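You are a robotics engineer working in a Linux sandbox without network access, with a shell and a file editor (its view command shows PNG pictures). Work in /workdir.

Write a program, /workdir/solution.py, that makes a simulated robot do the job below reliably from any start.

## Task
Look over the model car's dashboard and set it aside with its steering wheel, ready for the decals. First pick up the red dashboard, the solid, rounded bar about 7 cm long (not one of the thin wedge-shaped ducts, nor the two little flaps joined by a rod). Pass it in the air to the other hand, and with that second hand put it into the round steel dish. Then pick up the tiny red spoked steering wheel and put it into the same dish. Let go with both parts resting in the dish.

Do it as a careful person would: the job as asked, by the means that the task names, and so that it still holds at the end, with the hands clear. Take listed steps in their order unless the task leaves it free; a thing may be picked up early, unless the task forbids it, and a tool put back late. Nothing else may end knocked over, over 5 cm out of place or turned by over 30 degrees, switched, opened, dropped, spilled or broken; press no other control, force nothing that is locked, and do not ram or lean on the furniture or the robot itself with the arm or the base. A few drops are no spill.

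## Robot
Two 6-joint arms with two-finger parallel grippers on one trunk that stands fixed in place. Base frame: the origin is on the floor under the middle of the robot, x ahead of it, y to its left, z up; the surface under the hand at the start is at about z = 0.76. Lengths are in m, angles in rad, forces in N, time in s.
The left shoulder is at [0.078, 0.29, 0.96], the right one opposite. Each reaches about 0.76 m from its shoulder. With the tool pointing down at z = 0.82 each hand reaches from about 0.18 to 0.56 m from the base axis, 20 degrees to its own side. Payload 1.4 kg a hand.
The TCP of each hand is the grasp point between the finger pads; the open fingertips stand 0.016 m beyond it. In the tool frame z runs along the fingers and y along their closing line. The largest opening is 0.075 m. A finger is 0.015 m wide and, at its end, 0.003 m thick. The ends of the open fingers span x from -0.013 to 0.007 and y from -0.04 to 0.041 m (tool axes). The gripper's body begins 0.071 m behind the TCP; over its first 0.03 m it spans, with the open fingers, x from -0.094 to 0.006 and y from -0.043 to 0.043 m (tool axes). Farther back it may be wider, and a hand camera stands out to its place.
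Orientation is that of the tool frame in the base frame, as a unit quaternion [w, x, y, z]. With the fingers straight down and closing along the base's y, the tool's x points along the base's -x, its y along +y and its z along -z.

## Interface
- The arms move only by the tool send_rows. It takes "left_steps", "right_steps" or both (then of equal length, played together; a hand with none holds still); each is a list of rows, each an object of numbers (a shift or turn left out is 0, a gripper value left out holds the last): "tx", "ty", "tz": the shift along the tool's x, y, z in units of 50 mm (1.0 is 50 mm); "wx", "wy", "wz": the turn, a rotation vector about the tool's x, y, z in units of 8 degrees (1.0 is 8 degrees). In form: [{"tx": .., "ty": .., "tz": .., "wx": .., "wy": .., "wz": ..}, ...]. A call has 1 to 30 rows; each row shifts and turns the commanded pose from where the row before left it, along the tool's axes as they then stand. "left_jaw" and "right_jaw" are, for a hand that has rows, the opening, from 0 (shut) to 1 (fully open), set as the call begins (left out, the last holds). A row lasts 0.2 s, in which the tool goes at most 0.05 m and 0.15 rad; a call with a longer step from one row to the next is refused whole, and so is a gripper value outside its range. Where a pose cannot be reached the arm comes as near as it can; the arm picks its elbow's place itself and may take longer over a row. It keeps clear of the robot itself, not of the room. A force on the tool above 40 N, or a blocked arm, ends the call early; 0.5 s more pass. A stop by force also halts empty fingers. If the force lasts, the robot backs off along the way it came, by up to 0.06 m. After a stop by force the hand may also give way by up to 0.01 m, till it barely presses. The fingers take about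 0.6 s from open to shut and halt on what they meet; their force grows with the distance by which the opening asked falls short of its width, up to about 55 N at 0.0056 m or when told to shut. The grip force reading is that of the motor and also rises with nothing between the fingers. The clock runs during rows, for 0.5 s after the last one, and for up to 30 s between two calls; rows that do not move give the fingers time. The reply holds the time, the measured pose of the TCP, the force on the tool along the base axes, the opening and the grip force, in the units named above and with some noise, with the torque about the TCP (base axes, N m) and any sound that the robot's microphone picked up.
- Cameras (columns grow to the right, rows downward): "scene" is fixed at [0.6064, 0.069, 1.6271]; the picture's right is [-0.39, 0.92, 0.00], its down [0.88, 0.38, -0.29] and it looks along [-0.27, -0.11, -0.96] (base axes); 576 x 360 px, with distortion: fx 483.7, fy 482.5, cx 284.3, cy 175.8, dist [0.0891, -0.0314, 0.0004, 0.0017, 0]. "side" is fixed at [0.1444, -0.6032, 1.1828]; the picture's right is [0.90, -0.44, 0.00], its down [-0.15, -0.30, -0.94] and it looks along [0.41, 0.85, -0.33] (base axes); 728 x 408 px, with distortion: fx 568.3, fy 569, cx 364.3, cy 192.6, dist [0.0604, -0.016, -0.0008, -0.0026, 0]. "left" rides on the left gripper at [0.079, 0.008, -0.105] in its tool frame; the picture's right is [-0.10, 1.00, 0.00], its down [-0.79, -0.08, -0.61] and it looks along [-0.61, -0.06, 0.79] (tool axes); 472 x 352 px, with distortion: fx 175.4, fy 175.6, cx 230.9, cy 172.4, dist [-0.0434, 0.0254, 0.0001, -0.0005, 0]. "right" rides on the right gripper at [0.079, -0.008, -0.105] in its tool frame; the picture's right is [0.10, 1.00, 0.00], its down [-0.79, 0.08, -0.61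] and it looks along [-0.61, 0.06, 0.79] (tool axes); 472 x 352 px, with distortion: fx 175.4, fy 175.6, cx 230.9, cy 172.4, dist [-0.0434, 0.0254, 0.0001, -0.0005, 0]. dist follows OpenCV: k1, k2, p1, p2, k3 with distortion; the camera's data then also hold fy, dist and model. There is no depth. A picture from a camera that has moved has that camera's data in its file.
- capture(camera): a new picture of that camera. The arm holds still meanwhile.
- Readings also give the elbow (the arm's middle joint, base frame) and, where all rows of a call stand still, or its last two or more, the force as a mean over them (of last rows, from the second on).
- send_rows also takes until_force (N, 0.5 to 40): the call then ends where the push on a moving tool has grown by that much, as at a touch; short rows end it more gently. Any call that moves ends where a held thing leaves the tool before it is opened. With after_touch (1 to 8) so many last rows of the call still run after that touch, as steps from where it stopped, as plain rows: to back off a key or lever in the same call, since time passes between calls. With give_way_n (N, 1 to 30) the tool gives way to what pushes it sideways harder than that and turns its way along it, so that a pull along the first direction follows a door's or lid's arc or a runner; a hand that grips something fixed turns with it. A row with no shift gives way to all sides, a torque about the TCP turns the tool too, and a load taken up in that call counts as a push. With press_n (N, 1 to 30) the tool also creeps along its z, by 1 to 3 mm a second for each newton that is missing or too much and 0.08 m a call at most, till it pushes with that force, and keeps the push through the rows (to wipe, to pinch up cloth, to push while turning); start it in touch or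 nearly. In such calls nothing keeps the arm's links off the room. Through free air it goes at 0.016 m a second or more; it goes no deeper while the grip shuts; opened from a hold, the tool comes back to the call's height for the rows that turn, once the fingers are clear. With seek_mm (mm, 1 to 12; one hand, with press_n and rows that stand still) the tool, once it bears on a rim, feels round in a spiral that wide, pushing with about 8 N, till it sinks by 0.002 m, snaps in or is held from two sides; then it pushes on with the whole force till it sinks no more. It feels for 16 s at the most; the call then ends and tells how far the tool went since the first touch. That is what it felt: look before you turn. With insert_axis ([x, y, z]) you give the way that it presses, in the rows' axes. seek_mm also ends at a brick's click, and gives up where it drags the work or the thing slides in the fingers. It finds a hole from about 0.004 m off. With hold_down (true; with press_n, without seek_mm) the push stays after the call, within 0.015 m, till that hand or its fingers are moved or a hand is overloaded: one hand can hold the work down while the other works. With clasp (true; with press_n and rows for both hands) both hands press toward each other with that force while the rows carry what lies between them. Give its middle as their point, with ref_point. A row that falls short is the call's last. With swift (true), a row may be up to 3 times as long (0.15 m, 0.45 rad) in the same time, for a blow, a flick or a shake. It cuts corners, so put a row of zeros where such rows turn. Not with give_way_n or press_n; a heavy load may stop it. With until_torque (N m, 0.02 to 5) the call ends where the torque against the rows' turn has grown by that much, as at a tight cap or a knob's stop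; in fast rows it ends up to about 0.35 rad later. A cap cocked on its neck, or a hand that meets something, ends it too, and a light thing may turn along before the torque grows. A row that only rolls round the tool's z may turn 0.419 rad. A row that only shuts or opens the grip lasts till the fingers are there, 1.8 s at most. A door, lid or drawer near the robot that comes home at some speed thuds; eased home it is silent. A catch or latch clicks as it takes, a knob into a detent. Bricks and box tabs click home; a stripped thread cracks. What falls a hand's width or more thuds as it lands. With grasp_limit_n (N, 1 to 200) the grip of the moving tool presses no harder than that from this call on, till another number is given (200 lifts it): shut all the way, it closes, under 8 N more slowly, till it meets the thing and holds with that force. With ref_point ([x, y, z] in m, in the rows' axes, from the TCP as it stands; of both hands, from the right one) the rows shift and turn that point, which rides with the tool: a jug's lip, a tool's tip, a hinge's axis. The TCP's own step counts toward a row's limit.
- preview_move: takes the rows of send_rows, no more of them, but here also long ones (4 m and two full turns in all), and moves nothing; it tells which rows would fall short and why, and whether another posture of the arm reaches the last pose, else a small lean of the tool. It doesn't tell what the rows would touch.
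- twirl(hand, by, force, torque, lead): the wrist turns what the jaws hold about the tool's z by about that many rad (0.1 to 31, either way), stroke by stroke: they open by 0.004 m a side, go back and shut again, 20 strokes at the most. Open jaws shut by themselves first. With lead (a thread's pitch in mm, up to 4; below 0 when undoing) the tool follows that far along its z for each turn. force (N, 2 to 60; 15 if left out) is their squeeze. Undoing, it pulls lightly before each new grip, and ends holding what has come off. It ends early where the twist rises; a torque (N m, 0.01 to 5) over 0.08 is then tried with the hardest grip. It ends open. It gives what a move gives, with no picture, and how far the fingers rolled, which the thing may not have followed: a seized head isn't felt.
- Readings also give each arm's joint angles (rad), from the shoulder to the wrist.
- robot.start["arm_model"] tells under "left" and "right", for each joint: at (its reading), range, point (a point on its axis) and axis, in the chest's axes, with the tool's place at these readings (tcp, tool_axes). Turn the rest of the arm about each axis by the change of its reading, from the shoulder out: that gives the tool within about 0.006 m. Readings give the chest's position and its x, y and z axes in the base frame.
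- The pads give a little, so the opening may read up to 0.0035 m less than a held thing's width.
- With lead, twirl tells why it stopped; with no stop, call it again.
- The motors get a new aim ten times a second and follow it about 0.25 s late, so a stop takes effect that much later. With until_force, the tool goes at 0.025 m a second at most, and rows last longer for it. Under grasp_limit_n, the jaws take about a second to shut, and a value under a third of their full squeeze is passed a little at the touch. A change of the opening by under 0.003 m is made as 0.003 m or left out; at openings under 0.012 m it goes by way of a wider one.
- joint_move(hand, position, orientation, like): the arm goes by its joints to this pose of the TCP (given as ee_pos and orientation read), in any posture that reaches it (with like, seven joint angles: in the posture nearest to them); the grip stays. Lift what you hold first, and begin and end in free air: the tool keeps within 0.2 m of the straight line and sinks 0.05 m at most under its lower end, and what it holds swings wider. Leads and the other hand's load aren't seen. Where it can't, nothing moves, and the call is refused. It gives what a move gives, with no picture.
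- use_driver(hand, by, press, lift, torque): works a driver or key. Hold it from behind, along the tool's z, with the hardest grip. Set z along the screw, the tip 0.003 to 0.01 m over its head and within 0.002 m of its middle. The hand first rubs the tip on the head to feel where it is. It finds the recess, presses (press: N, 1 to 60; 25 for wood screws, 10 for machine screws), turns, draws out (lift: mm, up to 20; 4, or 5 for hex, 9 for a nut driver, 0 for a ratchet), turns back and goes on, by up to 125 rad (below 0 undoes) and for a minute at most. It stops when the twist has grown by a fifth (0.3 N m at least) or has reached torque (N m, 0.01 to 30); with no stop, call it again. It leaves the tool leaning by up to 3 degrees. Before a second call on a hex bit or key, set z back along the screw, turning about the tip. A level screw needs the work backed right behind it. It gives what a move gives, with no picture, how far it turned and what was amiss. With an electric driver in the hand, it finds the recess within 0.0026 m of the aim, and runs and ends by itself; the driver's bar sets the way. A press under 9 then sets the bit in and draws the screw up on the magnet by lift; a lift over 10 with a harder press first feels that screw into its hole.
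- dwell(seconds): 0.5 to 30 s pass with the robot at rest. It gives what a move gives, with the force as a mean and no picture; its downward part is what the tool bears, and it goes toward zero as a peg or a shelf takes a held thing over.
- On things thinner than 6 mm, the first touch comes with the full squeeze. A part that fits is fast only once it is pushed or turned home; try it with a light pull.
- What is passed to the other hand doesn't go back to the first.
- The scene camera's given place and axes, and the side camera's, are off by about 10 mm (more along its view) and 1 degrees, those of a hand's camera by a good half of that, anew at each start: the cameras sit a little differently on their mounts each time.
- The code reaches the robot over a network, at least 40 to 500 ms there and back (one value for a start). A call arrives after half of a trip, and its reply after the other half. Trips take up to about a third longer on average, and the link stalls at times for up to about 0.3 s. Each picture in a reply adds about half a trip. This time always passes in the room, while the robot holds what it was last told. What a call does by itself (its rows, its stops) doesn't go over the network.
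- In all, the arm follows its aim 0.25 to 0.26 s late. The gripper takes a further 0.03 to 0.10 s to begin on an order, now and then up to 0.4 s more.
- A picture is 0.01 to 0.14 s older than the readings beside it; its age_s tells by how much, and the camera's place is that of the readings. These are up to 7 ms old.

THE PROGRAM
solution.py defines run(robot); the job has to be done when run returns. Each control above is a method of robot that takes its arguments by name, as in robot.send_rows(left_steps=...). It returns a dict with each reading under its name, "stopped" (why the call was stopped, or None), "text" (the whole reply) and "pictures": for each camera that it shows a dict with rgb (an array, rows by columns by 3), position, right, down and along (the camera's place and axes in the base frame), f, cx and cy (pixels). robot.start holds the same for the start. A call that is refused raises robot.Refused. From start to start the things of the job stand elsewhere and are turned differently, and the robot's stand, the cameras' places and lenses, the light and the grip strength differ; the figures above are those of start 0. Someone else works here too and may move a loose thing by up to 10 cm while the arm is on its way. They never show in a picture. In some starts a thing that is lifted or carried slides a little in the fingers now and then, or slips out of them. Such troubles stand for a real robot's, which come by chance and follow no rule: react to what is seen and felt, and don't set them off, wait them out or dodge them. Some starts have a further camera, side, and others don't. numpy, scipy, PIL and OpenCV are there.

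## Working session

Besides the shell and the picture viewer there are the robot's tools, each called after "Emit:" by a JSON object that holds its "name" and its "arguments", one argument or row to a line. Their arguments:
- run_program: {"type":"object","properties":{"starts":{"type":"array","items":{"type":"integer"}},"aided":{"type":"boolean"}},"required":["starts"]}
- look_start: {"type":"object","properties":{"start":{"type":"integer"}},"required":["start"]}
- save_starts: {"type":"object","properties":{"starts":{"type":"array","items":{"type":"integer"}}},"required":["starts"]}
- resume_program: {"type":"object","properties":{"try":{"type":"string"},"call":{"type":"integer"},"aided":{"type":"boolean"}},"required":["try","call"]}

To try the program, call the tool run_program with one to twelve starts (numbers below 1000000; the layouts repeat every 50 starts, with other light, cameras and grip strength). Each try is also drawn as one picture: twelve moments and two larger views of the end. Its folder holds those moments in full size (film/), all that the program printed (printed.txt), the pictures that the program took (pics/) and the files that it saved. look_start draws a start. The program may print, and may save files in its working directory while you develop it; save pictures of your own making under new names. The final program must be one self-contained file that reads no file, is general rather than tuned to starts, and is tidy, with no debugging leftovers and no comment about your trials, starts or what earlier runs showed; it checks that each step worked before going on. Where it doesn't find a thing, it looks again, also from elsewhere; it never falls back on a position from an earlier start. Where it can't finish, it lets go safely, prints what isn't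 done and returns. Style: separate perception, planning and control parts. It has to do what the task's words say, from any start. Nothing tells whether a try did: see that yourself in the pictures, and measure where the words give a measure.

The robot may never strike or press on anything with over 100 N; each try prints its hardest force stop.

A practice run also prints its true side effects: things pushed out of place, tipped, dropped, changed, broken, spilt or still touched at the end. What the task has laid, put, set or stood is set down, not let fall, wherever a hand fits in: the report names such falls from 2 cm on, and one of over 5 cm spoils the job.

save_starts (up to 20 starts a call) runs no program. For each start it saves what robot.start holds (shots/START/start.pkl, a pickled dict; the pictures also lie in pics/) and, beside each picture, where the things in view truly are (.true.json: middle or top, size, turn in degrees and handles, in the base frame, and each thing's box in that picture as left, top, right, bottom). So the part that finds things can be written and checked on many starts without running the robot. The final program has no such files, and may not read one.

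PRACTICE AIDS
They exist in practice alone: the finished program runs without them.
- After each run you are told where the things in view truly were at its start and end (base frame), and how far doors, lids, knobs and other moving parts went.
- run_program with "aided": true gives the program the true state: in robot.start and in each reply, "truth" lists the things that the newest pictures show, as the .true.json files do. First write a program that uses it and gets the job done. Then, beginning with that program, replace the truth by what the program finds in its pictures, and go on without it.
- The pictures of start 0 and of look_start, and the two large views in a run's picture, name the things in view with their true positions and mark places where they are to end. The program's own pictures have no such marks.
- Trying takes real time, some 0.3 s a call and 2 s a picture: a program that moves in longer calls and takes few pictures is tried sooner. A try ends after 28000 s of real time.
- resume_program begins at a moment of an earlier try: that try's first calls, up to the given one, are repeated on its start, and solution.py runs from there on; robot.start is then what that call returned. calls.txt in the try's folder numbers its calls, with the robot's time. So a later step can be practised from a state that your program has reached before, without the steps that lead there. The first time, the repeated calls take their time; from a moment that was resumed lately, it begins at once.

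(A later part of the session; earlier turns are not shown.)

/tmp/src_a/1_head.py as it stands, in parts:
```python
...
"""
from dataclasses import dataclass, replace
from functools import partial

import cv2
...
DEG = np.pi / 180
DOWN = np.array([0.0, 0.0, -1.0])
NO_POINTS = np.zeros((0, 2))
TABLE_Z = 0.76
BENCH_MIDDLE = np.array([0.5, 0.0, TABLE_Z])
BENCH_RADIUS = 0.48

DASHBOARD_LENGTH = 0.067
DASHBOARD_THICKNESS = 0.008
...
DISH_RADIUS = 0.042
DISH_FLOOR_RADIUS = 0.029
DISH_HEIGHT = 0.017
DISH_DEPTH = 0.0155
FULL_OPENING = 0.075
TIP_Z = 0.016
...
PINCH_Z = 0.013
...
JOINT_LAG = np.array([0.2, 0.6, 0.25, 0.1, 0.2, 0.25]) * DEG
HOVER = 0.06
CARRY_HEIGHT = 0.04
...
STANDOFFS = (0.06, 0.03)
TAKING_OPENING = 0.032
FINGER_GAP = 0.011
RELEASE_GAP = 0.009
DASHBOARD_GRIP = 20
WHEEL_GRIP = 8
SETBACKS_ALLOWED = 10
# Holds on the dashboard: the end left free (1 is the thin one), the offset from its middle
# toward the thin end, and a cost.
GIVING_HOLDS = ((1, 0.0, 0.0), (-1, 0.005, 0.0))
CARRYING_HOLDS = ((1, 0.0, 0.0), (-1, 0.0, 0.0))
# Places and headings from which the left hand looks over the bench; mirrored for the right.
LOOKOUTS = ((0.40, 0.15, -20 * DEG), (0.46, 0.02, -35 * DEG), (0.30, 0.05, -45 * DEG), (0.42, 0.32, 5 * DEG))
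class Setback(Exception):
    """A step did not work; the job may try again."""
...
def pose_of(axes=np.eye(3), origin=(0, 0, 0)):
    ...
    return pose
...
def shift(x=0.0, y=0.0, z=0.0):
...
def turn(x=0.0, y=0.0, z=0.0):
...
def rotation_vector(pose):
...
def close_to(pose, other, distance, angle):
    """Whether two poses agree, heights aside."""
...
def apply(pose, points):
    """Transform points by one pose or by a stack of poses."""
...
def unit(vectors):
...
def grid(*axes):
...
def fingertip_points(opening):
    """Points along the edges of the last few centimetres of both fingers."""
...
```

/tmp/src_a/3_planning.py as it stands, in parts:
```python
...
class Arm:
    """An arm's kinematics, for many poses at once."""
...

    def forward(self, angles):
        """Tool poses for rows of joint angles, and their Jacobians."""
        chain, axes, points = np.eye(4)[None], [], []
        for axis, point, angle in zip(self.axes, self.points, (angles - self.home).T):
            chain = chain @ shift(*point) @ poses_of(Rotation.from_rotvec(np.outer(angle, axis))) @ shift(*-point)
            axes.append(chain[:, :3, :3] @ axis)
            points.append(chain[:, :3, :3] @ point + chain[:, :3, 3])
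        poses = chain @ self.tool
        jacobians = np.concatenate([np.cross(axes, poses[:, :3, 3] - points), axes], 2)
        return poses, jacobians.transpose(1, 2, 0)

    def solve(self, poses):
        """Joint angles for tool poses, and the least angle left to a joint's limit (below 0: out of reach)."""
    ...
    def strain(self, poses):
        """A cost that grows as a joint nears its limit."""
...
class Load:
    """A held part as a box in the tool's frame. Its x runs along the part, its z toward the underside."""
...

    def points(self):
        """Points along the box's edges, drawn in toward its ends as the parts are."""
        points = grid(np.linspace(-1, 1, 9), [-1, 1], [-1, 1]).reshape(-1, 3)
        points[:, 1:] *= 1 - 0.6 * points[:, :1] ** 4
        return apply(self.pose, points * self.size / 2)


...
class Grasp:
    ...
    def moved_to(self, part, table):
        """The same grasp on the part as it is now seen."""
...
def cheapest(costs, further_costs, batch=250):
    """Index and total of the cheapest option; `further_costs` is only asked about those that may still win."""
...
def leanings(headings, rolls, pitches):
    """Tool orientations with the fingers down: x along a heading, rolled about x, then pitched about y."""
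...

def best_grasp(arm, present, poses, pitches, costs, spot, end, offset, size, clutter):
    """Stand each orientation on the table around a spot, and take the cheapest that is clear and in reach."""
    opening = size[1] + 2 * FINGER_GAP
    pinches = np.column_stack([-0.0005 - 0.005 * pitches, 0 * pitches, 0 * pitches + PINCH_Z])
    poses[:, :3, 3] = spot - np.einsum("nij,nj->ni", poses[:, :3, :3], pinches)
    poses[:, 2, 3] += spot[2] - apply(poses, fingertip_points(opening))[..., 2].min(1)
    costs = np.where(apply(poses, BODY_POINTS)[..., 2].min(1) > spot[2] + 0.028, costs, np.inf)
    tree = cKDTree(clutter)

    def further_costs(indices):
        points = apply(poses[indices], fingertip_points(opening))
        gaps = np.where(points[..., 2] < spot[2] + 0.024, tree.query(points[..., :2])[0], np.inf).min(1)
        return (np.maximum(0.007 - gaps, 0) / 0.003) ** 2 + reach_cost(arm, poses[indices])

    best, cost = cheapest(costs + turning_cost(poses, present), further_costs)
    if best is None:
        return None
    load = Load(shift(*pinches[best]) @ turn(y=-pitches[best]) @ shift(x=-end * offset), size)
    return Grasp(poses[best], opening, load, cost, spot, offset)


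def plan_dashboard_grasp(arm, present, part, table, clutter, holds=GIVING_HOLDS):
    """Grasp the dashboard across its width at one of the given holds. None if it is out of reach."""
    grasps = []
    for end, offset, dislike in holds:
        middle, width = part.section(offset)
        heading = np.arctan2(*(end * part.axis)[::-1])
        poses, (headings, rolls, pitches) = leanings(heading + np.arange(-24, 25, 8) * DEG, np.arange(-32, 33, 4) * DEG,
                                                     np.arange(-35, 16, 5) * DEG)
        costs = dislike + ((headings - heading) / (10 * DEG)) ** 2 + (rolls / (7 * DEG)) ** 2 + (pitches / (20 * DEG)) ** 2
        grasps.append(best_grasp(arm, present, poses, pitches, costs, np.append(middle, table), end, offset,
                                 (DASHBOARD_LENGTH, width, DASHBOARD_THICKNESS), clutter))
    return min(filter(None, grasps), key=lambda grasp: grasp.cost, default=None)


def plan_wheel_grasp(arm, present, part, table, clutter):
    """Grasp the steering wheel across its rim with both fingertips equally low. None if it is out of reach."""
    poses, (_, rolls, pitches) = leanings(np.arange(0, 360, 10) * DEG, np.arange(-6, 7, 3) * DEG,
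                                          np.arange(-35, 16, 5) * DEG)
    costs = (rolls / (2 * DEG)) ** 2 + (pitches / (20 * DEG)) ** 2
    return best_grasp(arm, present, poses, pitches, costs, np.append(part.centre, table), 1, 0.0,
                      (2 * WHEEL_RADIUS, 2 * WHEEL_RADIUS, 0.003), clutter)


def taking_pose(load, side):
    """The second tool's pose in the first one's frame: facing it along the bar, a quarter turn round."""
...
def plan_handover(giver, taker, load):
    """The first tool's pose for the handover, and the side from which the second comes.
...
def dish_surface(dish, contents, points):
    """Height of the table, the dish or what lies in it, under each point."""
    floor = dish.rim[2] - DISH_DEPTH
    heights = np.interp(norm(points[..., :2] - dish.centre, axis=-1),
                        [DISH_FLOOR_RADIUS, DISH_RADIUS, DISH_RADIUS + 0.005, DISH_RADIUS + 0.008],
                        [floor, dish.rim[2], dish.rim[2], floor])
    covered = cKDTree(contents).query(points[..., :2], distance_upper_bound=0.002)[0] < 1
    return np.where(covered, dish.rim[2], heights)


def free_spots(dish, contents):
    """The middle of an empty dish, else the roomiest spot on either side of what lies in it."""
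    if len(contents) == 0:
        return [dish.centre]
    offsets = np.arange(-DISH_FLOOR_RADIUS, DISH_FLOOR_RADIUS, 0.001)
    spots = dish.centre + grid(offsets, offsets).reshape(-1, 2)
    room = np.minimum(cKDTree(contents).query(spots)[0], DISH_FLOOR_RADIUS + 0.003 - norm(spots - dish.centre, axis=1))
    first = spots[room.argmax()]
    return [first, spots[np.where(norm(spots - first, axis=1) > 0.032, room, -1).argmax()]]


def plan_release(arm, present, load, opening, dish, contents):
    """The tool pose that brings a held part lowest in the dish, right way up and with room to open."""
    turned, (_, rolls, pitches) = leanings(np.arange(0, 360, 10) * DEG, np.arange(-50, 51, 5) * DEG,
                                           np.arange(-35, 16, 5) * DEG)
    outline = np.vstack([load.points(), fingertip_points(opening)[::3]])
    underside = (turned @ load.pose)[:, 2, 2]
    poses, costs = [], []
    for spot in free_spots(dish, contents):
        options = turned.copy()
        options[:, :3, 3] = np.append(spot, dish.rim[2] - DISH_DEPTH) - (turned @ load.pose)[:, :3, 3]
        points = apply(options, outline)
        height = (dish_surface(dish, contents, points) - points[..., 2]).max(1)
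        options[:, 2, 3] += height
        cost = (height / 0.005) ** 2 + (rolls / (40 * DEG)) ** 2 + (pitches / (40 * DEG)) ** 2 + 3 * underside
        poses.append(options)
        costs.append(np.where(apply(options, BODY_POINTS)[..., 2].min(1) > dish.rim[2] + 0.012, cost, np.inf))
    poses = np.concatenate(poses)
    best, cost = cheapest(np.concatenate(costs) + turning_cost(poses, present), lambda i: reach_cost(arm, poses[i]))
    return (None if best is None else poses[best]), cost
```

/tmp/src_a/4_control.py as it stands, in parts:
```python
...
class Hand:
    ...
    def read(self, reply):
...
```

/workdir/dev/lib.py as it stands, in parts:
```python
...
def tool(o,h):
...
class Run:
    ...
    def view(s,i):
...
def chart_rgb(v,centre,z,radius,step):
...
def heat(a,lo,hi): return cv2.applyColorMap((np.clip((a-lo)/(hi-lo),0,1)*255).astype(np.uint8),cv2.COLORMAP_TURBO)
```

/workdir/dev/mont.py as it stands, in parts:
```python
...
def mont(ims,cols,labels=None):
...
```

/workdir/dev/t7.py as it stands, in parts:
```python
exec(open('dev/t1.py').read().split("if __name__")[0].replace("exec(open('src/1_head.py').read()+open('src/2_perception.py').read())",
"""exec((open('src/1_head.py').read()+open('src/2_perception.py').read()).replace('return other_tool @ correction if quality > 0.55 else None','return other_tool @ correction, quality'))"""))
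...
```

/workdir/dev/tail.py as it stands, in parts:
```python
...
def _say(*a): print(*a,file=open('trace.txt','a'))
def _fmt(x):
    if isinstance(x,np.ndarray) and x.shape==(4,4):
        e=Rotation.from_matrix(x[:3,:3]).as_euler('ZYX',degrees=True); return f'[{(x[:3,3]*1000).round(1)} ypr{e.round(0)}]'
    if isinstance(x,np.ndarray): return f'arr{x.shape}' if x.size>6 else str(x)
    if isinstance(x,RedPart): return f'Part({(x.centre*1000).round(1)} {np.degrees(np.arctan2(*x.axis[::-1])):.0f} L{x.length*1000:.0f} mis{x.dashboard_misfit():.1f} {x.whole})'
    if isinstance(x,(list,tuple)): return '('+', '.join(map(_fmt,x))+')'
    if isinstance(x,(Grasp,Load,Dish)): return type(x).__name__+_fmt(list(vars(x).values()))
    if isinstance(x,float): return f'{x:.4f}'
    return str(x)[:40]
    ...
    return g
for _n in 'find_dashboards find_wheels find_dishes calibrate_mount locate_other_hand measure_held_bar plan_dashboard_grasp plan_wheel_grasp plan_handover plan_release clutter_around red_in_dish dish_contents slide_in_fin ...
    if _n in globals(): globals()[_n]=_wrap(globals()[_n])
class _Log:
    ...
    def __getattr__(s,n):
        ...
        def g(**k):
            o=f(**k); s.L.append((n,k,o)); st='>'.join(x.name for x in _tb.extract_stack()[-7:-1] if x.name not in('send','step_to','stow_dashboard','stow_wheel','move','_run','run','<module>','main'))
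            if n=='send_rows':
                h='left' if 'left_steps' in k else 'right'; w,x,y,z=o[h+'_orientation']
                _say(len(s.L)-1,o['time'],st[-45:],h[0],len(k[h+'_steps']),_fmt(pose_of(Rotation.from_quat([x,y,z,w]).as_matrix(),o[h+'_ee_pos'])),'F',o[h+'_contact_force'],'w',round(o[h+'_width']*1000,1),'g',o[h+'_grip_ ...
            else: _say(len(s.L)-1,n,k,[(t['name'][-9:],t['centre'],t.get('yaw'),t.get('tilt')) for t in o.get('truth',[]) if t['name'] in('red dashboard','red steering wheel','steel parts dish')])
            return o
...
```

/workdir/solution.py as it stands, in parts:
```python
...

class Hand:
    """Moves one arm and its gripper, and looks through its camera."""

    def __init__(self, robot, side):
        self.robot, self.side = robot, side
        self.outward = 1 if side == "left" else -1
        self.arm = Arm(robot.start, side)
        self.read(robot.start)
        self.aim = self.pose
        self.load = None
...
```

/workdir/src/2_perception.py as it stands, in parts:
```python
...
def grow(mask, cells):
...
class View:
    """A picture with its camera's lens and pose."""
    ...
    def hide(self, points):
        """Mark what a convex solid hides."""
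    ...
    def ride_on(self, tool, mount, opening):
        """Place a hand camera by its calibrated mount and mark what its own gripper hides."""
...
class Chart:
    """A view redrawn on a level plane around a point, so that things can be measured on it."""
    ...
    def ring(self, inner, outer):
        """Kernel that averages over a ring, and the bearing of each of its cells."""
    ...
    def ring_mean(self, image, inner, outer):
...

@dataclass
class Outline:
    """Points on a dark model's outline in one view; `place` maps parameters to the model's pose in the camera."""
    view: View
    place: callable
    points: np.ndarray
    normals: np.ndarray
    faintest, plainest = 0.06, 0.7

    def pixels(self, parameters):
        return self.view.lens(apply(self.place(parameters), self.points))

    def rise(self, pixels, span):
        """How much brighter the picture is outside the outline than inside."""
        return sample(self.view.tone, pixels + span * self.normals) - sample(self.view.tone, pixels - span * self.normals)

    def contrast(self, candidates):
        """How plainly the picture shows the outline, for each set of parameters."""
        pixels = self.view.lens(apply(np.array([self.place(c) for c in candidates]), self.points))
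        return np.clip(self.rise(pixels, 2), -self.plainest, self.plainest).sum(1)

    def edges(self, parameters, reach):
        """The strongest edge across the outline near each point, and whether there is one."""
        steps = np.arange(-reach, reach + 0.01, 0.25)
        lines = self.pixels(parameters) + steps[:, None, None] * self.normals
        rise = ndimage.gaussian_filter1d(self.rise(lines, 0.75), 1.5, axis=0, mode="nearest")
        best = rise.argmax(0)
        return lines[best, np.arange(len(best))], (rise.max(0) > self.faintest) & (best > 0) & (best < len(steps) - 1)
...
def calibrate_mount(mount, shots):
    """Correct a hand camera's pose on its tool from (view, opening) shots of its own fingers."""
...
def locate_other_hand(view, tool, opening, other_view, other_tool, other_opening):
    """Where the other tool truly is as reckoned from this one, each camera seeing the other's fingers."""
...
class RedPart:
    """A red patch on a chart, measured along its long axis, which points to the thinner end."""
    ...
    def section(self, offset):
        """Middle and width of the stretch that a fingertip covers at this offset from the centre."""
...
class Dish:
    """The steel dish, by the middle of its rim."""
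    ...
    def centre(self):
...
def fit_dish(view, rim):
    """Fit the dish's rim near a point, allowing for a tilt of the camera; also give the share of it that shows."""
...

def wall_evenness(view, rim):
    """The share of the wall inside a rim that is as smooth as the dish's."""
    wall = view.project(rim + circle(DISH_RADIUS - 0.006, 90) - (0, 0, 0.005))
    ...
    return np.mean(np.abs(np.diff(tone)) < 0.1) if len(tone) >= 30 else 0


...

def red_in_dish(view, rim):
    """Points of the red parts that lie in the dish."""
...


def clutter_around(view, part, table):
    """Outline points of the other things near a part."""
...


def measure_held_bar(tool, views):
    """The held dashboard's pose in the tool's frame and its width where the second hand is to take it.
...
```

```bash
cd /workdir && python - <<'EOF'
p='src/2_perception.py'; s=open(p).read()
a=s.index('def wall_evenness('); b=s.index('def red_in_dish(')
s=s[:a]+'''def round_places(view, centre, radius, step):
    """Middles of pale, dark-walled rounds of the dish's size, each with a measure of its roundness."""
    chart = Chart(view, centre, centre[2], radius, step)
    usable = ~grow(~chart.seen | (chart.red > 0.3), 0.004 / step)
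    slopes = chart.slopes() * usable
    slopes *= norm(slopes, axis=0) / (norm(slopes, axis=0) ** 2 + 0.02 ** 2)
    band = DISH_RADIUS - 0.002, DISH_RADIUS + 0.002
    kernel, bearing = chart.ring(*band)
    outward = sum(cv2.filter2D(slope.astype(np.float32), -1, kernel * wave(bearing), borderType=cv2.BORDER_CONSTANT)
                  for slope, wave in zip(slopes, (np.cos, np.sin)))
    outward /= np.maximum(chart.ring_mean(usable, *band), 0.5)
    pale = chart.ring_mean(chart.light, 0, DISH_RADIUS) > PALE * chart.ring_mean(chart.light, band[1], band[1] + 0.01)
    peaks = pale & (outward > 0.45) & (outward == ndimage.maximum_filter(outward, int(0.06 / step)))
    return [(np.append(xy, centre[2]), roundness) for xy, roundness in zip(chart.xy[peaks], outward[peaks])]


def find_dishes(view, centre, radius, step):
    """Things that look like the dish from afar, the likeliest first."""
    rated = [(roundness * fit_dish(view, rim)[1], rim)
             for rim, roundness in round_places(view, centre + (0, 0, DISH_HEIGHT), radius, step)]
    return [Dish(rim) for rating, rim in sorted(rated, key=lambda entry: -entry[0]) if rating > 0.4]


def locate_dish(view, dish):
    """The dish as seen from close by, even if it has been moved a little. None if it is not there."""
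    guesses = [dish.rim] + [rim for rim, _ in round_places(view, dish.rim, 0.17, 0.001)]
    dish, quality = max((fit_dish(view, rim) for rim in guesses), key=lambda fit: fit[1])
    return dish if quality > 0.6 else None


'''+s[b:]
open(p,'w').write(s)
EOF
cat > dev/g4.py <<'EOF'
exec(open('dev/lib.py').read())
import json
PALE=0
def ev(name,v,t):
    ch=Chart(v,BENCH_MIDDLE,0.777,BENCH_RADIUS,0.001); pale=ch.ring_mean(ch.light,0,DISH_RADIUS)/(1+ch.ring_mean(ch.light,0.044,0.054))
    out=[]
    for rim,o in round_places(v,BENCH_MIDDLE+(0,0,DISH_HEIGHT),BENCH_RADIUS,0.001):
        q=fit_dish(v,rim)[1]; k=np.unravel_index(norm(ch.xy-rim[:2],axis=-1).argmin(),pale.shape); T=norm(rim[:2]-t[:2])<0.05
        if T or q*o>0.3: out.append((not T,f"{'T' if T else 'F'} {q*o:.2f} q{q:.2f} p{pale[k]:.2f}"))
    print(name,' | '.join(x for _,x in sorted(out)))
for s in range(20):
    d=pickle.load(open(f'shots/{s}/start.pkl','rb'))
    for f in glob.glob(f'shots/{s}/pics/*.true.json'):
        j=json.load(open(f)); j=j if isinstance(j,list) else j.get('things',j)
        for x in j:
            if x['name']=='steel parts dish': T=np.array(x['centre'])
    ev(f'{s}',View(d['pictures']['scene']),T)
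for r in ('007_start1','007_start4'):
    R=Run('runs/'+r)
    for i in R.raw:
        v=R.view(i); t=v.truth.get('steel parts dish')
        if t and i>90 and (v.cam=='scene' or v.cam=='right' and norm(v.tool[:2,3]-t['centre'][:2])<0.07): ev(f'{r}:{i}{v.cam[0]}',v,np.array(t['centre']))
EOF
python dev/g4.py
```

```text
0 T 0.94 q1.00 p0.72 | F 0.37 q0.52 p0.32
1 T 0.75 q1.00 p0.87
2 T 0.79 q1.00 p0.74 | F 0.52 q0.67 p0.57
3 T 0.63 q0.93 p0.88
4 T 0.68 q0.73 p0.71 | F 0.41 q0.72 p0.54
5 T 0.76 q1.00 p0.78 | F 0.32 q0.55 p0.38
6 T 0.53 q0.70 p0.82 | F 0.31 q0.59 p0.36 | F 0.35 q0.66 p0.52
7 T 0.74 q0.93 p0.87
8 T 0.86 q0.94 p0.84
9 T 0.68 q0.74 p0.66
10 T 0.89 q1.00 p0.77
11 T 0.87 q1.00 p0.86 | F 0.35 q0.47 p0.30
12 T 0.55 q0.71 p0.85 | F 0.30 q0.59 p0.74
13 T 0.73 q0.78 p0.71 | F 0.49 q0.67 p0.62
14 T 0.94 q1.00 p0.70
15 T 0.94 q1.00 p0.78 | F 0.38 q0.58 p0.40
16 T 0.63 q0.81 p0.82 | F 0.82 q0.91 p0.53
17 T 0.56 q0.67 p0.72 | F 0.36 q0.58 p0.43 | F 0.50 q0.65 p0.45
18 T 0.88 q1.00 p0.67 | F 0.31 q0.61 p0.52 | F 0.36 q0.52 p0.33
19 T 0.68 q0.78 p0.75
007_start1:99r T 0.62 q0.87 p0.59
007_start1:102r T 0.67 q0.91 p0.63
007_start1:107r T 0.59 q0.84 p0.65
007_start1:124r T 0.40 q0.69 p0.59
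007_start1:129r T 0.60 q0.85 p0.65
007_start1:133r T 0.57 q0.87 p0.62
007_start1:141r T 0.49 q0.80 p0.61
007_start1:145r T 0.65 q0.92 p0.54
007_start1:149s T 0.87 q1.00 p0.69
007_start1:179s T 0.86 q1.00 p0.68
007_start1:229r T 0.72 q0.94 p0.51
007_start1:234r T 0.62 q0.90 p0.59 | F 0.31 q0.68 p0.60
007_start1:248r T 0.54 q0.88 p0.59
007_start1:249s 
007_start4:94r T 0.65 q0.98 p0.55
007_start4:97s T 0.74 q0.76 p0.52 | F 0.30 q0.63 p0.40 | F 0.41 q0.72 p0.55
007_start4:123r T 0.55 q0.82 p0.53
007_start4:126r T 0.61 q0.86 p0.49
007_start4:139r T 0.64 q0.95 p0.45
007_start4:143r T 0.56 q0.87 p0.54 | F 0.44 q0.76 p0.61
```

```bash
cd /workdir && python - <<'EOF'
p='src/2_perception.py'; s=open(p).read()
a=s.index('def round_places('); b=s.index('def red_in_dish(')
s=s[:a]+'''def find_dishes(view, centre, radius, step):
    """Round, dark-walled things of the dish's size, the likeliest first."""
    chart = Chart(view, centre, centre[2] + DISH_HEIGHT, radius, step)
    usable = ~grow(~chart.seen | (chart.red > 0.3), 0.004 / step)
    slopes = chart.slopes() * usable
    slopes *= norm(slopes, axis=0) / (norm(slopes, axis=0) ** 2 + 0.02 ** 2)
    band = DISH_RADIUS - 0.002, DISH_RADIUS + 0.002
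    kernel, bearing = chart.ring(*band)
    outward = sum(cv2.filter2D(slope.astype(np.float32), -1, kernel * wave(bearing), borderType=cv2.BORDER_CONSTANT)
                  for slope, wave in zip(slopes, (np.cos, np.sin)))
    outward /= np.maximum(chart.ring_mean(usable, *band), 0.5)
    peaks = (outward > 0.45) & (outward == ndimage.maximum_filter(outward, int(0.06 / step)))
    rims = [np.append(xy, centre[2] + DISH_HEIGHT) for xy in chart.xy[peaks]]
    ratings = outward[peaks] * [fit_dish(view, rim)[1] for rim in rims]
    return [Dish(rims[i]) for i in np.argsort(-ratings) if ratings[i] > 0.45]


def locate_dish(view, dish):
    """The dish as seen from close by, also if it has been moved a little. None if it is not there."""
    guesses = [dish] + find_dishes(view, dish.rim - (0, 0, DISH_HEIGHT), 0.17, 0.001)
    found, quality = max((fit_dish(view, guess.rim) for guess in guesses),
                         key=lambda fit: fit[1] - norm(fit[0].centre - dish.centre))
    return found if quality > 0.6 else None


'''+s[b:]
open(p,'w').write(s)
EOF
cat > dev/g5.py <<'EOF'
exec(open('dev/lib.py').read())
ims=[];lab=[]
for a in sys.argv[1:]:
    r,I=a.split(':'); R=Run('runs/'+r)
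    for i in map(int,I.split(',')):
        v=R.view(i); t=v.truth['steel parts dish']['centre']; d=locate_dish(v,Dish(np.array([*t[:2],.777])))
        z=d.rim[2]-0.009; ch=Chart(v,d.rim,z,0.055,0.0004)
        ims+=[np.vstack([chart_rgb(v,d.rim,z,0.055,0.0004),heat(ch.red,-0.2,0.6)])]; lab.append(f'{r}:{i}')
cv2.imwrite('dev/m.png',mont(ims,min(5,len(ims)),lab))
EOF
python dev/g5.py 007_start1:145,179,229 007_start4:94,97,123,139,143
```

```text
(no output)
```

View /workdir/dev/m.png

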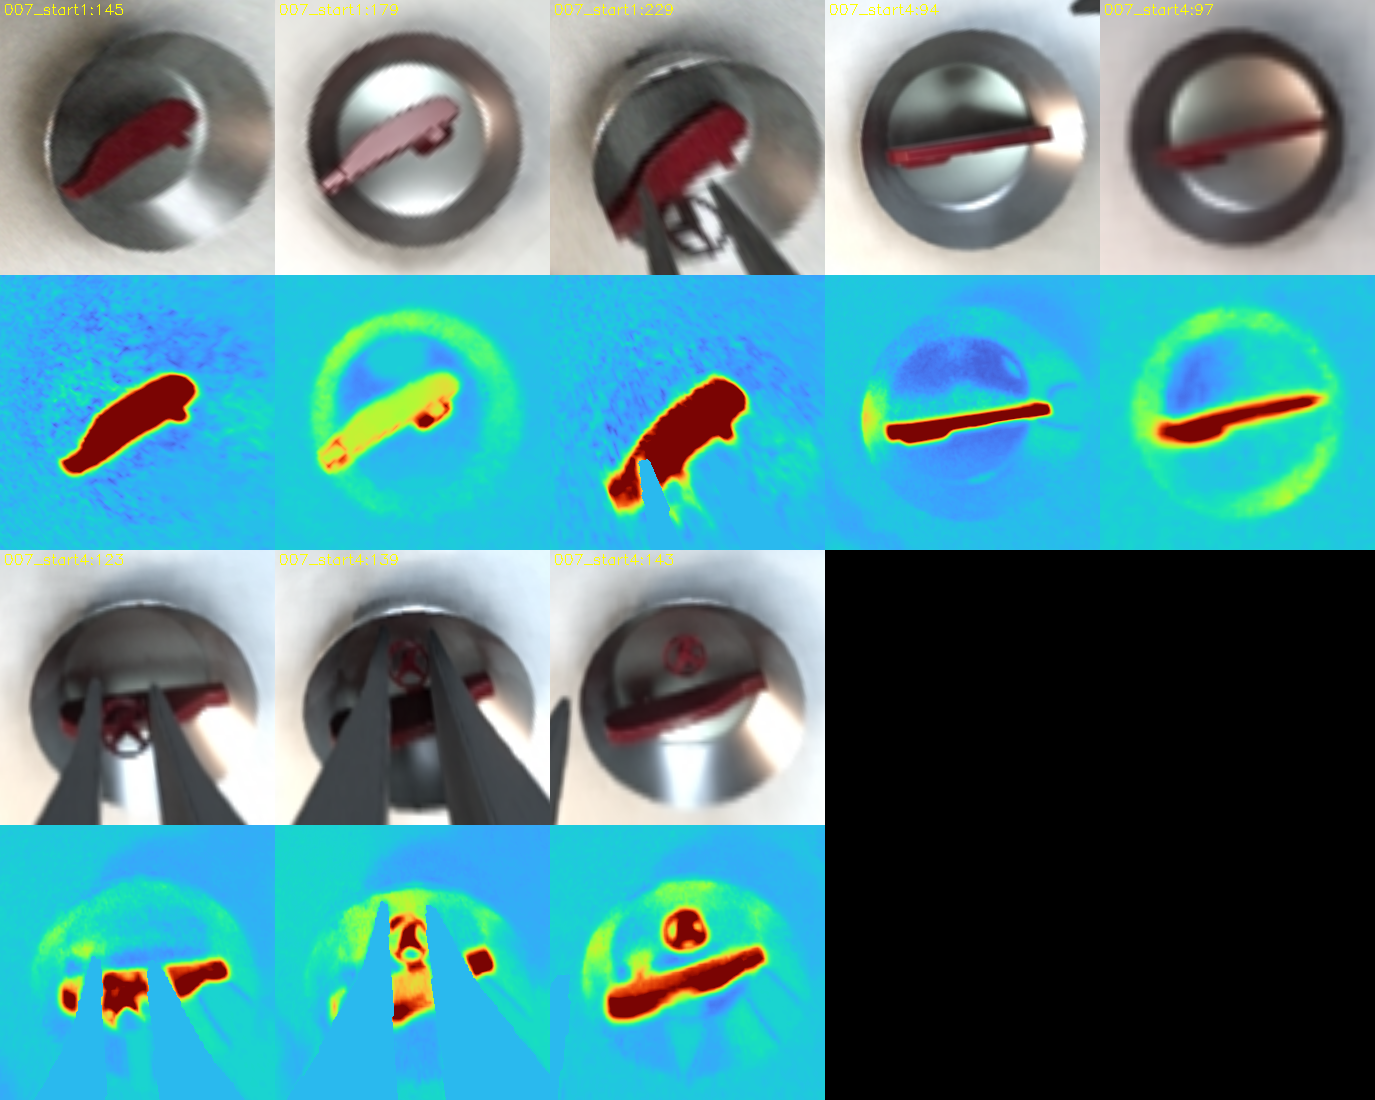

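```bash
cd /workdir && python - <<'EOF'
p='src/2_perception.py'; s=open(p).read()
a=s.index('def red_in_dish('); b=s.index('def clutter_around(')
s=s[:a]+'''@dataclass
class Contents:
    """What lies in the dish: its red points, reckoned from the dish's middle, and which parts they are."""
    points: np.ndarray
    dashboard: bool = False
    wheel: bool = False


def survey_dish(view, dish):
    """The long red thing in the dish is the dashboard; red on the floor well off its line is the wheel."""
    chart = Chart(view, dish.centre, dish.rim[2] - 0.008, DISH_RADIUS + 0.03, 0.0005)
    offsets = chart.xy - dish.centre
    inside = norm(offsets, axis=-1) < DISH_RADIUS
    red = chart.red > np.clip(0.6 * np.percentile(chart.red[inside], 95), 0.18, 0.38)  # steel mirrors red faintly
    labels, _ = ndimage.label(red)
    areas = np.bincount(labels[inside], minlength=2)[1:] * chart.step ** 2
    if areas.max() < 40e-6:
        return Contents(NO_POINTS)
    points, bar = offsets[red & inside], RedPart(offsets[labels == areas.argmax() + 1], chart.step)
    if bar.length < 0.6 * DASHBOARD_LENGTH:
        return Contents(points)
    line = np.median([bar.section(offset)[0] @ bar.across for offset in np.linspace(-0.028, 0.028, 9)])
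    beside = (np.abs(points @ bar.across - line) > 0.012) & (norm(points, axis=1) < DISH_FLOOR_RADIUS + 0.004)
    return Contents(points, norm(bar.centre) < 0.018, beside.sum() * chart.step ** 2 > 35e-6)


'''+s[b:]
open(p,'w').write(s)

p='src/3_planning.py'; s=open(p).read()
s=s.replace('''    def points(self):
        """Points along''','''    def corners(self, margin):
        return apply(self.pose, grid(*[(-1, 1)] * 3).reshape(-1, 3) * (np.array(self.size) / 2 + margin))

    def points(self):
        """Points along''')
s=s.replace("np.column_stack([-0.0005 - 0.005 * pitches, 0 * pitches, 0 * pitches + PINCH_Z])","np.outer(np.clip(-0.012 * pitches, -0.002, 0.0035), (1, 0, 0)) + (0, 0, PINCH_Z)  # near the lower corner")
s=s.replace("costs = (rolls / (2 * DEG)) ** 2 + (pitches / (20 * DEG)) ** 2","costs = (rolls / (2 * DEG)) ** 2 + (pitches / (10 * DEG)) ** 2")
s=s.replace("return np.where(covered, dish.rim[2], heights)","return np.where(covered, dish.rim[2] + 0.003, heights)")
s+='''

def plan_inspection(arm, present, mount, dish):
    """A tool pose from which the hand camera looks steeply into the dish."""
    poses = shift(*dish.rim) @ leanings(*ALL_LEANINGS)[0] @ shift(z=-0.08)
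    slant = np.arccos(unit(dish.rim - (poses @ mount)[:, :3, 3]) @ DOWN)
    swing = norm(rotation_vector(poses @ inv(present)), axis=1)
    best, _ = cheapest((slant / (15 * DEG)) ** 2 + swing / (60 * DEG), lambda i: arm.strain(poses[i]))
    if best is None:
        raise Setback("the dish is out of reach")
    return poses[best]
'''
s=s.replace('''leanings(np.arange(0, 360, 10) * DEG, np.arange(-50, 51, 5) * DEG,
                                           np.arange(-35, 16, 5) * DEG)''','leanings(*ALL_LEANINGS)')
s=s.replace("np.arange(-35, 16, 5) * DEG","PITCHES").replace("np.arange(0, 360, 10) * DEG","HEADINGS").replace("leanings(*ALL_LEANINGS)","leanings(HEADINGS, ROLLS, PITCHES)")
open(p,'w').write(s)
p='src/1_head.py'; s=open(p).read()
s=s.replace("SETBACKS_ALLOWED = 10\n","STEP_LIMIT = 30\nREPEAT_LIMIT = 5\n# The tool orientations from which plans are chosen.\nHEADINGS = np.arange(0, 360, 10) * DEG\nROLLS = np.arange(-50, 51, 5) * DEG\nPITCHES = np.arange(-35, 16, 5) * DEG\n")
s=s.replace("from dataclasses","from collections import Counter\nfrom dataclasses")
open(p,'w').write(s)
EOF
cat > src/4_control.py <<'EOF'

# --------------------------------------------------------------------------------------------
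# Control
# --------------------------------------------------------------------------------------------

class Hand:
    """Moves one arm and its gripper, and looks through its camera."""

    def __init__(self, robot, side):
        self.robot, self.side = robot, side
        self.outward = 1 if side == "left" else -1
        self.arm = Arm(robot.start, side)
        self.read(robot.start)
        self.aim = self.pose
        self.load = self.mount = self.stated_mount = None

    def read(self, reply):
        w, x, y, z = reply[f"{self.side}_orientation"]
        self.pose = pose_of(Rotation.from_quat([x, y, z, w]).as_matrix(), reply[f"{self.side}_ee_pos"])
        self.opening = reply[f"{self.side}_width"]

    def calibrate(self):
        """Find how the camera truly sits, from the fingers at two openings."""
        shots = [(take_view(self.robot, self.side), self.opening)]
        self.mount = self.stated_mount = inv(self.pose) @ shots[0][0].pose
        self.set_opening(0.025)
        shots.append((take_view(self.robot, self.side), self.opening))
        mount, quality = calibrate_mount(self.stated_mount, shots)
        if quality > 0.5:
            self.mount = mount

    def look(self):
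        view = take_view(self.robot, self.side)
        self.pose = view.pose @ inv(self.stated_mount)
        return view.ride_on(self.pose, self.mount, self.opening)

    def send(self, steps, **options):
        """Play steps, each a small pose in the frame of the one before."""
        rows = [dict(zip(("tx", "ty", "tz", "wx", "wy", "wz"),
                         np.append(step[:3, 3] / 0.05, rotation_vector(step) / (8 * DEG)).tolist())) for step in steps]
        try:
            reply = self.robot.send_rows(**{f"{self.side}_steps": rows}, **options)
        except self.robot.Refused as refusal:
            raise Setback(f"a move was refused: {refusal}") from refusal
        self.read(reply)
        if reply["stopped"]:
            self.aim = self.pose
            raise Setback(reply["stopped"])
        for step in steps:
            self.aim = self.aim @ step

    def step_to(self, target):
        """Go straight to a pose, aiming each moving joint ahead by what friction holds it back."""
        path = self.arm.path(self.pose, target)
        lead = self.arm.solve(self.aim[None])[0][0] - path[0]
        drift = lead - np.clip(lead, -JOINT_LAG - DEG, JOINT_LAG + DEG)
        aims = []
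        for change, angles in zip(np.diff(path, axis=0), path[1:]):
            lead = lead + (drift + np.sign(change) * JOINT_LAG - lead) * np.minimum(np.abs(change) / (2 * DEG), 1)
            aims.append(angles + lead)
        steps = small_steps([self.aim, *self.arm.forward(np.array(aims))[0]])
        for first in range(0, len(steps), 27):
            self.send(steps[first:first + 27] + [STILL] * 3)

    def move(self, target, tolerance=0.003):
        """Go straight to a pose and take up what friction and sag leave."""
        for _ in range(4):
            self.step_to(target)
            if norm((target - self.pose)[:3, 3]) < tolerance:
                break

    def rise(self, height):
        """Go straight up, if need be, till the fingertips are so high over the table."""
        short = TABLE_Z + height - apply(self.pose, fingertip_points(self.opening))[:, 2].min()
        if short > 0.004:
            self.move(shift(z=short) @ self.pose, 0.005)

    def travel(self, target, tolerance=0.003):
        """Go to a pose over what lies on the table."""
        if not close_to(self.pose, target, 0.015, 20 * DEG):
            self.rise(CARRY_HEIGHT)
        self.move(target, tolerance)

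    def creep(self, target, direction, beyond=0.0):
        """Go to a pose, or up to `beyond` it, in small steps along a direction. True if it touches on the way."""
        travelled = pushed = 0.0
        while pushed < (0.008 if travelled > 0.003 else 0.018):
            ahead = (target - self.pose)[:3, 3] @ direction
            if ahead + beyond < 0.0008:
                return False
            step, before = np.clip(ahead + beyond, 0.0015, 0.003), self.pose
            aside = 0 if pushed else 0.6 * ((target - before)[:3, 3] - ahead * direction)
            self.step_to(shift(*(step * direction + aside)) @ before)
            progress = (self.pose - before)[:3, 3] @ direction
            travelled += progress
            pushed = pushed + step - progress if progress < 0.35 * step else 0.0
        self.step_to(shift(*((0.004 - pushed) * direction)) @ self.pose)
        return True

    def set_opening(self, opening, **options):
        self.send([STILL], **{f"{self.side}_jaw": float(min(opening / FULL_OPENING, 1))}, **options)

    def grip(self, load):
        """Shut the fingers on a part; the steering wheel's thin rim gets less force than the bar."""
        self.load = load
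        self.set_opening(0.0, grasp_limit_n=DASHBOARD_GRIP if load.size[0] == DASHBOARD_LENGTH else WHEEL_GRIP)
        self.check_hold("the fingers shut on nothing")

    def holds(self):
        if self.load:
            self.send([STILL] * 2)
            if self.opening < 0.002:
                self.load = None
        return self.load is not None

    def check_hold(self, complaint="the part slipped out"):
        if not self.holds():
            raise Setback(complaint)

    def release(self, opening, retreat):
        """Open the fingers and draw back along them."""
        self.load = None
        self.set_opening(opening)
        self.move(self.pose @ shift(z=-retreat), 0.015)

    def park(self):
        """Get out of the way; with a part in the fingers, stay low over the table."""
        x, y, z = (0.40, 0.24, TABLE_Z + CARRY_HEIGHT + TIP_Z) if self.load else (0.25, 0.42, 0.95)
        place = shift(x, y * self.outward, z) @ turn(y=np.pi)
        if not close_to(self.pose, place, 0.03, 10 * DEG):
            self.travel(place, 0.03)

    def clear_away(self):
        """Put a held part down on the table, and park."""
        if self.holds():
            self.park()
            self.creep(shift(z=-CARRY_HEIGHT) @ self.pose, DOWN, beyond=0.02)
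            self.release(self.opening + 2 * FINGER_GAP, HOVER)
        self.park()


class Job:
    """The steps of the task. Each can be begun again from wherever a setback has left things."""

    def __init__(self, robot):
        self.robot = robot
        self.hands = [Hand(robot, "left"), Hand(robot, "right")]
        self.first = self.second = self.dish = None
        self.passed = False
        self.contents = Contents(NO_POINTS)
        self.misses = []

    def advance(self):
        """Take the step that is due."""
        for hand in self.hands:
            if hand.mount is None:
                hand.calibrate()
        self.dish = self.dish or self.search(find_dishes, "dish")
        carriers = [hand for hand in self.hands if hand.holds()]
        if carriers:
            return self.lay_in_dish(carriers[0]) if self.passed else self.hand_over()
        if self.passed:
            self.inspect_dish()
        if not self.contents.dashboard:
            self.fetch_dashboard()
        elif not self.contents.wheel:
            self.fetch_wheel()

    def undone(self):
        steps = (("passing the dashboard to the other hand", self.passed),
                 ("putting the dashboard into the dish", self.contents.dashboard),
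                 ("putting the steering wheel into the dish", self.contents.wheel))
        return [step for step, done in steps if not done]

    def overviews(self):
        """Views of the whole bench: from the fixed camera, then from the hands, then from the side."""
        for hand in self.hands:
            hand.park()
        yield take_view(self.robot, "scene")
        for hand in self.hands:
            if not hand.load:
                hand.set_opening(FULL_OPENING)
                for x, y, heading in LOOKOUTS:
                    hand.travel(shift(x, y * hand.outward, TABLE_Z + 0.13) @ turn(z=heading * hand.outward)
                                @ turn(y=np.pi - 10 * DEG), 0.01)
                    yield hand.look()
                hand.park()
        if "side" in self.robot.start["pictures"]:
            yield take_view(self.robot, "side")

    def search(self, finder, name):
        """The first thing in reach that a finder sees, leaving out places where a close look found nothing."""
        for view in self.overviews():
            for thing in finder(view, BENCH_MIDDLE, BENCH_RADIUS, 0.001):
                in_reach = min(hand.arm.distance(thing) for hand in self.hands) < REACH
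                if in_reach and all(norm(thing.centre - miss) > 0.005 for miss in self.misses):
                    return thing
        self.misses.clear()
        raise Setback(f"the {name} was not found")

    def make_way_for(self, hand):
        for other in self.hands:
            if other is not hand:
                other.park()

    def fetch_dashboard(self):
        part = self.search(find_dashboards, "dashboard")
        if not self.first:
            self.first, self.second = min((self.hands, self.hands[::-1]),
                                          key=lambda pair: relay_cost(pair[0].arm, pair[1].arm, part, self.dish))
        self.pick_up(self.second if self.passed else self.first, part, find_dashboards, plan_dashboard_grasp)

    def fetch_wheel(self):
        part = self.search(find_wheels, "steering wheel")
        hand = min(self.hands, key=lambda hand: max(hand.arm.distance(part), hand.arm.distance(self.dish)))
        self.pick_up(hand, part, find_wheels, plan_wheel_grasp)

    def pick_up(self, hand, part, finder, planner):
        """Close in on a part, looking again at each height, and lift it."""
        self.make_way_for(hand)
        table, level = TABLE_Z, 0
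        grasp = planner(hand.arm, hand.pose, part, table, NO_POINTS)
        for _ in range(14):
            if grasp is None:
                self.misses.append(part.centre)
                raise Setback("the part is out of reach")
            if level < 2:
                hand.travel(shift(z=(HOVER, 0.02)[level]) @ grasp.pose)
                hand.set_opening(grasp.opening if level else FULL_OPENING)
            elif hand.creep(grasp.pose, DOWN, beyond=0.025):
                table = apply(hand.pose, fingertip_points(hand.opening))[:, 2].min()
            else:
                raise Setback("the fingers did not reach the table")
            view = hand.look()
            found = [other for other in finder(view, np.append(part.centre, table), 0.16, 0.0005)
                     if norm(other.centre - part.centre) < 0.025 or (other.whole and level == 0)]
            if not found:
                if level == 0:
                    self.misses.append(part.centre)
                    raise Setback("the part is not where it was seen")
                level = 0
                continue
            part = min(found, key=lambda other: norm(other.centre - part.centre))
            if level == 0:
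                grasp = planner(hand.arm, hand.pose, part, table, clutter_around(view, part, table))
            else:
                grasp = grasp.moved_to(part, table)
            if grasp is None or not close_to(hand.pose, grasp.pose, 0.015, 20 * DEG):
                level = 0
            elif level < 2:
                level += close_to(hand.pose, grasp.pose, 0.005, 10 * DEG) or level == 0
            elif np.all(np.abs((inv(hand.pose) @ grasp.pose)[:2, 3]) < (0.003, 0.005)):
                hand.grip(grasp.load)
                hand.rise(CARRY_HEIGHT + table - TABLE_Z)
                return hand.check_hold()
            else:
                level = 1
        raise Setback("the fingers could not be set around the part")

    def sight_handover(self, side, measure):
        """Look through both hands' cameras; give the second hand's goal and its hold on the bar."""
        giver, taker = self.first, self.second
        giver.check_hold()
        giver_view, taker_view = giver.look(), taker.look()
        seen = locate_other_hand(giver_view, giver.pose, giver.opening, taker_view, taker.pose, taker.opening)
        if seen is None:
            raise Setback("the hands do not see each other")
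        taker_view.ride_on(seen, taker.mount, taker.opening)
        bar = measure and measure_held_bar(giver.pose, (giver_view, taker_view))
        if bar:
            giver.load = Load(bar[0], (DASHBOARD_LENGTH, bar[1], DASHBOARD_THICKNESS))
        hold = taking_pose(giver.load, side)
        return taker.pose @ inv(seen) @ giver.pose @ hold, Load(inv(hold) @ giver.load.pose, giver.load.size)

    def take_bar(self, side):
        """Steer the second hand's fingers around the bar's free end and shut them."""
        giver, taker = self.first, self.second
        goal = giver.pose @ taking_pose(giver.load, side)
        for standoff in STANDOFFS:
            taker.move(goal @ shift(z=-standoff))
            goal, load = self.sight_handover(side, measure=True)
        taker.creep(goal, goal[:3, 2])
        for _ in range(4):
            goal, load = self.sight_handover(side, measure=False)
            if np.all(np.abs((inv(taker.pose) @ goal)[:3, 3]) < 0.003):
                return taker.grip(load)
            taker.move(goal, 0.0015)
        raise Setback("the second hand could not be set around the dashboard")

    def hand_over(self):
        giver, taker = self.first, self.second
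        pose, side = plan_handover(giver.arm, taker.arm, giver.load)
        giver.travel(pose, 0.005)
        taker.set_opening(TAKING_OPENING)
        try:
            self.take_bar(side)
        except Setback:
            taker.release(TAKING_OPENING, STANDOFFS[0])
            taker.park()
            giver.clear_away()
            raise
        giver.release(giver.opening + 0.016, 0.05)
        taker.check_hold("the dashboard fell during the handover")
        self.passed = True

    def sight_dish(self, hand):
        """Find the dish anew from close by, and give the view."""
        view = hand.look()
        if hand.load:
            view.hide(apply(hand.pose, hand.load.corners(0.003)))
        expected, self.dish = self.dish, locate_dish(view, self.dish)
        if self.dish is None:
            self.misses.append(expected.centre)
            raise Setback("the dish is not where it was seen")
        return view

    def lay_in_dish(self, hand):
        """Lower the held part into the dish beside what lies there, looking again at each height, and let go."""
        self.make_way_for(hand)
        level, opening = 0, hand.opening + RELEASE_GAP
        for _ in range(10):
            if level == 0:
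                pose, _ = plan_release(hand.arm, hand.pose, hand.load, opening, self.dish, self.contents)
                if pose is None:
                    raise Setback("the dish is out of reach")
                from_rim = shift(*-self.dish.rim) @ pose
            target = shift(*self.dish.rim) @ from_rim
            if level < 2:
                hand.travel(shift(z=(0.038, 0.02)[level]) @ target)
            else:
                hand.creep(shift(z=0.002) @ target, DOWN)
            hand.check_hold()
            self.sight_dish(hand)
            target = shift(*self.dish.rim) @ from_rim
            if not close_to(hand.pose, target, 0.015, 20 * DEG):
                level = 0
            elif level < 2:
                level += close_to(hand.pose, target, 0.005, 10 * DEG) or level == 0
            elif close_to(hand.pose, target, 0.005, 10 * DEG):
                return hand.release(opening, 0.05)
            else:
                level = 1
        raise Setback("the part could not be lowered into the dish")

    def inspect_dish(self):
        hand = min(self.hands, key=lambda hand: norm(hand.pose[:3, 3] - self.dish.rim))
        self.make_way_for(hand)
        hand.travel(plan_inspection(hand.arm, hand.pose, hand.mount, self.dish), 0.01)
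        hand.set_opening(FULL_OPENING)
        self.contents = survey_dish(self.sight_dish(hand), self.dish)

    def finish(self):
        """Leave both hands empty and clear of the bench."""
        for hand in sorted(self.hands, key=lambda hand: hand.load is not None):
            for _ in range(3):
                try:
                    hand.clear_away()
                    break
                except Setback as setback:
                    print(f"Setback: {setback}.")


def run(robot):
    job, setbacks = Job(robot), Counter()
    for _ in range(STEP_LIMIT):
        try:
            job.advance()
        except Setback as setback:
            print(f"Setback: {setback}.")
            setbacks[str(setback)] += 1
        if not job.undone() or REPEAT_LIMIT in setbacks.values():
            break
    job.finish()
    print(f"Not done: {'; '.join(job.undone())}." if job.undone() else "Both parts lie in the dish.")
EOF
python - <<'EOF'
p='/workdir/src/4_control.py'; s=open(p).read()
s=s.replace('''class Hand:
''','''def take_view(robot, camera):
    return View(robot.capture(camera=camera)["pictures"][camera])


def small_steps(poses):
    """The way through a series of poses, in steps short enough for one row each."""
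    steps, reached = [], poses[0]
    for pose in poses[1:]:
        way = inv(reached) @ pose
        pieces = int(max(norm(way[:3, 3]) / 0.045, norm(rotation_vector(way)) / 0.14)) + 1
        steps += [shift(*way[:3, 3] / pieces) @ turn(*rotation_vector(way) / pieces)] * pieces
        reached = reached @ np.linalg.matrix_power(steps[-1], pieces)
    return steps


class Hand:
''',1)
open(p,'w').write(s)
p='/workdir/src/1_head.py'; s=open(p).read()
s=s.replace("NO_POINTS = np.zeros((0, 2))\n","STILL = np.eye(4)\nNO_POINTS = np.zeros((0, 2))\n").replace("BENCH_RADIUS = 0.48\n","BENCH_RADIUS = 0.48\nREACH = 0.72\n")
s=s.replace("from functools import partial\n","")
a=s.index("# Holds on the dashboard"); b=s.index("# Places and headings")
s=s[:a]+'''# Holds on the dashboard: the end left free (1 is the thin one), and the offset from its middle
# toward the thin end.
HOLDS = ((1, 0.0), (-1, 0.005))
'''+s[b:]
open(p,'w').write(s)
p='/workdir/src/3_planning.py'; s=open(p).read()
s=s.replace("clutter, holds=GIVING_HOLDS):","clutter):").replace(" at one of the given holds. None",", leaving one end free. None").replace("for end, offset, dislike in holds:","for end, offset in HOLDS:").replace("costs = dislike + (","costs = (")
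s=s.replace('''    def forward(self, angles):''','''    def distance(self, thing):
        return norm(thing.centre - self.points[0, :2])

    def forward(self, angles):''')
s=s.replace("covered = cKDTree(contents).query(points[..., :2], distance_upper_bound=0.002)[0] < 1","covered = cKDTree(dish.centre + contents.points).query(points[..., :2], distance_upper_bound=0.002)[0] < 1")
a=s.index("def free_spots("); b=s.index("def plan_release(")
s=s[:a]+'''def free_spots(contents):
    """The middle of an empty dish, else the roomiest spot on either side of what lies in it."""
    if len(contents.points) == 0:
        return [np.zeros(2)]
    offsets = np.arange(-DISH_FLOOR_RADIUS, DISH_FLOOR_RADIUS, 0.001)
    spots = grid(offsets, offsets).reshape(-1, 2)
    room = np.minimum(cKDTree(contents.points).query(spots)[0], DISH_FLOOR_RADIUS + 0.003 - norm(spots, axis=1))
    first = spots[room.argmax()]
    return [first, spots[np.where(norm(spots - first, axis=1) > 0.032, room, -1).argmax()]]


'''+s[b:]
s=s.replace("for spot in free_spots(dish, contents):","for spot in free_spots(contents):").replace("np.append(spot, dish.rim[2] - DISH_DEPTH) -","dish.rim + np.append(spot, -DISH_DEPTH) -")
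s=s.replace('''def plan_inspection(''','''def relay_cost(giver, taker, part, dish):
    """How awkward it is for one arm to pick the dashboard up and the other to lay it in the dish."""
    grasp = plan_dashboard_grasp(giver, giver.tool, part, TABLE_Z, NO_POINTS)
    if grasp is None:
        return np.inf
    load = Load(inv(taking_pose(grasp.load, np.sign(giver.points[0, 1]))) @ grasp.load.pose, grasp.load.size)
    return grasp.cost + plan_release(taker, taker.tool, load, 0.015, dish, Contents(NO_POINTS))[1]


def plan_inspection(''')
open(p,'w').write(s)
p='/workdir/dev/tail.py'; s=open(p).read()
s=s.replace("red_in_dish dish_contents","survey_dish locate_dish relay_cost fit_fingers").replace("(Grasp,Load,Dish)","(Grasp,Load,Dish,Contents)").replace("'stow_dashboard','stow_wheel'","'advance','fetch_dashboard','fetch_wheel','hand_over'")
s=s.replace("_say(len(s.L)-1,n,k,","_say(len(s.L)-1,k['camera'],").replace("(t['name'][-9:],t['centre'],t.get('yaw'),t.get('tilt'))","(t['name'][-9:],[round(c*1000) for c in t['centre']],t.get('yaw'),t.get('tilt'))")
open(p,'w').write(s)
EOF
cd /workdir && sh dev/build.sh
```

```text
(no output)
```

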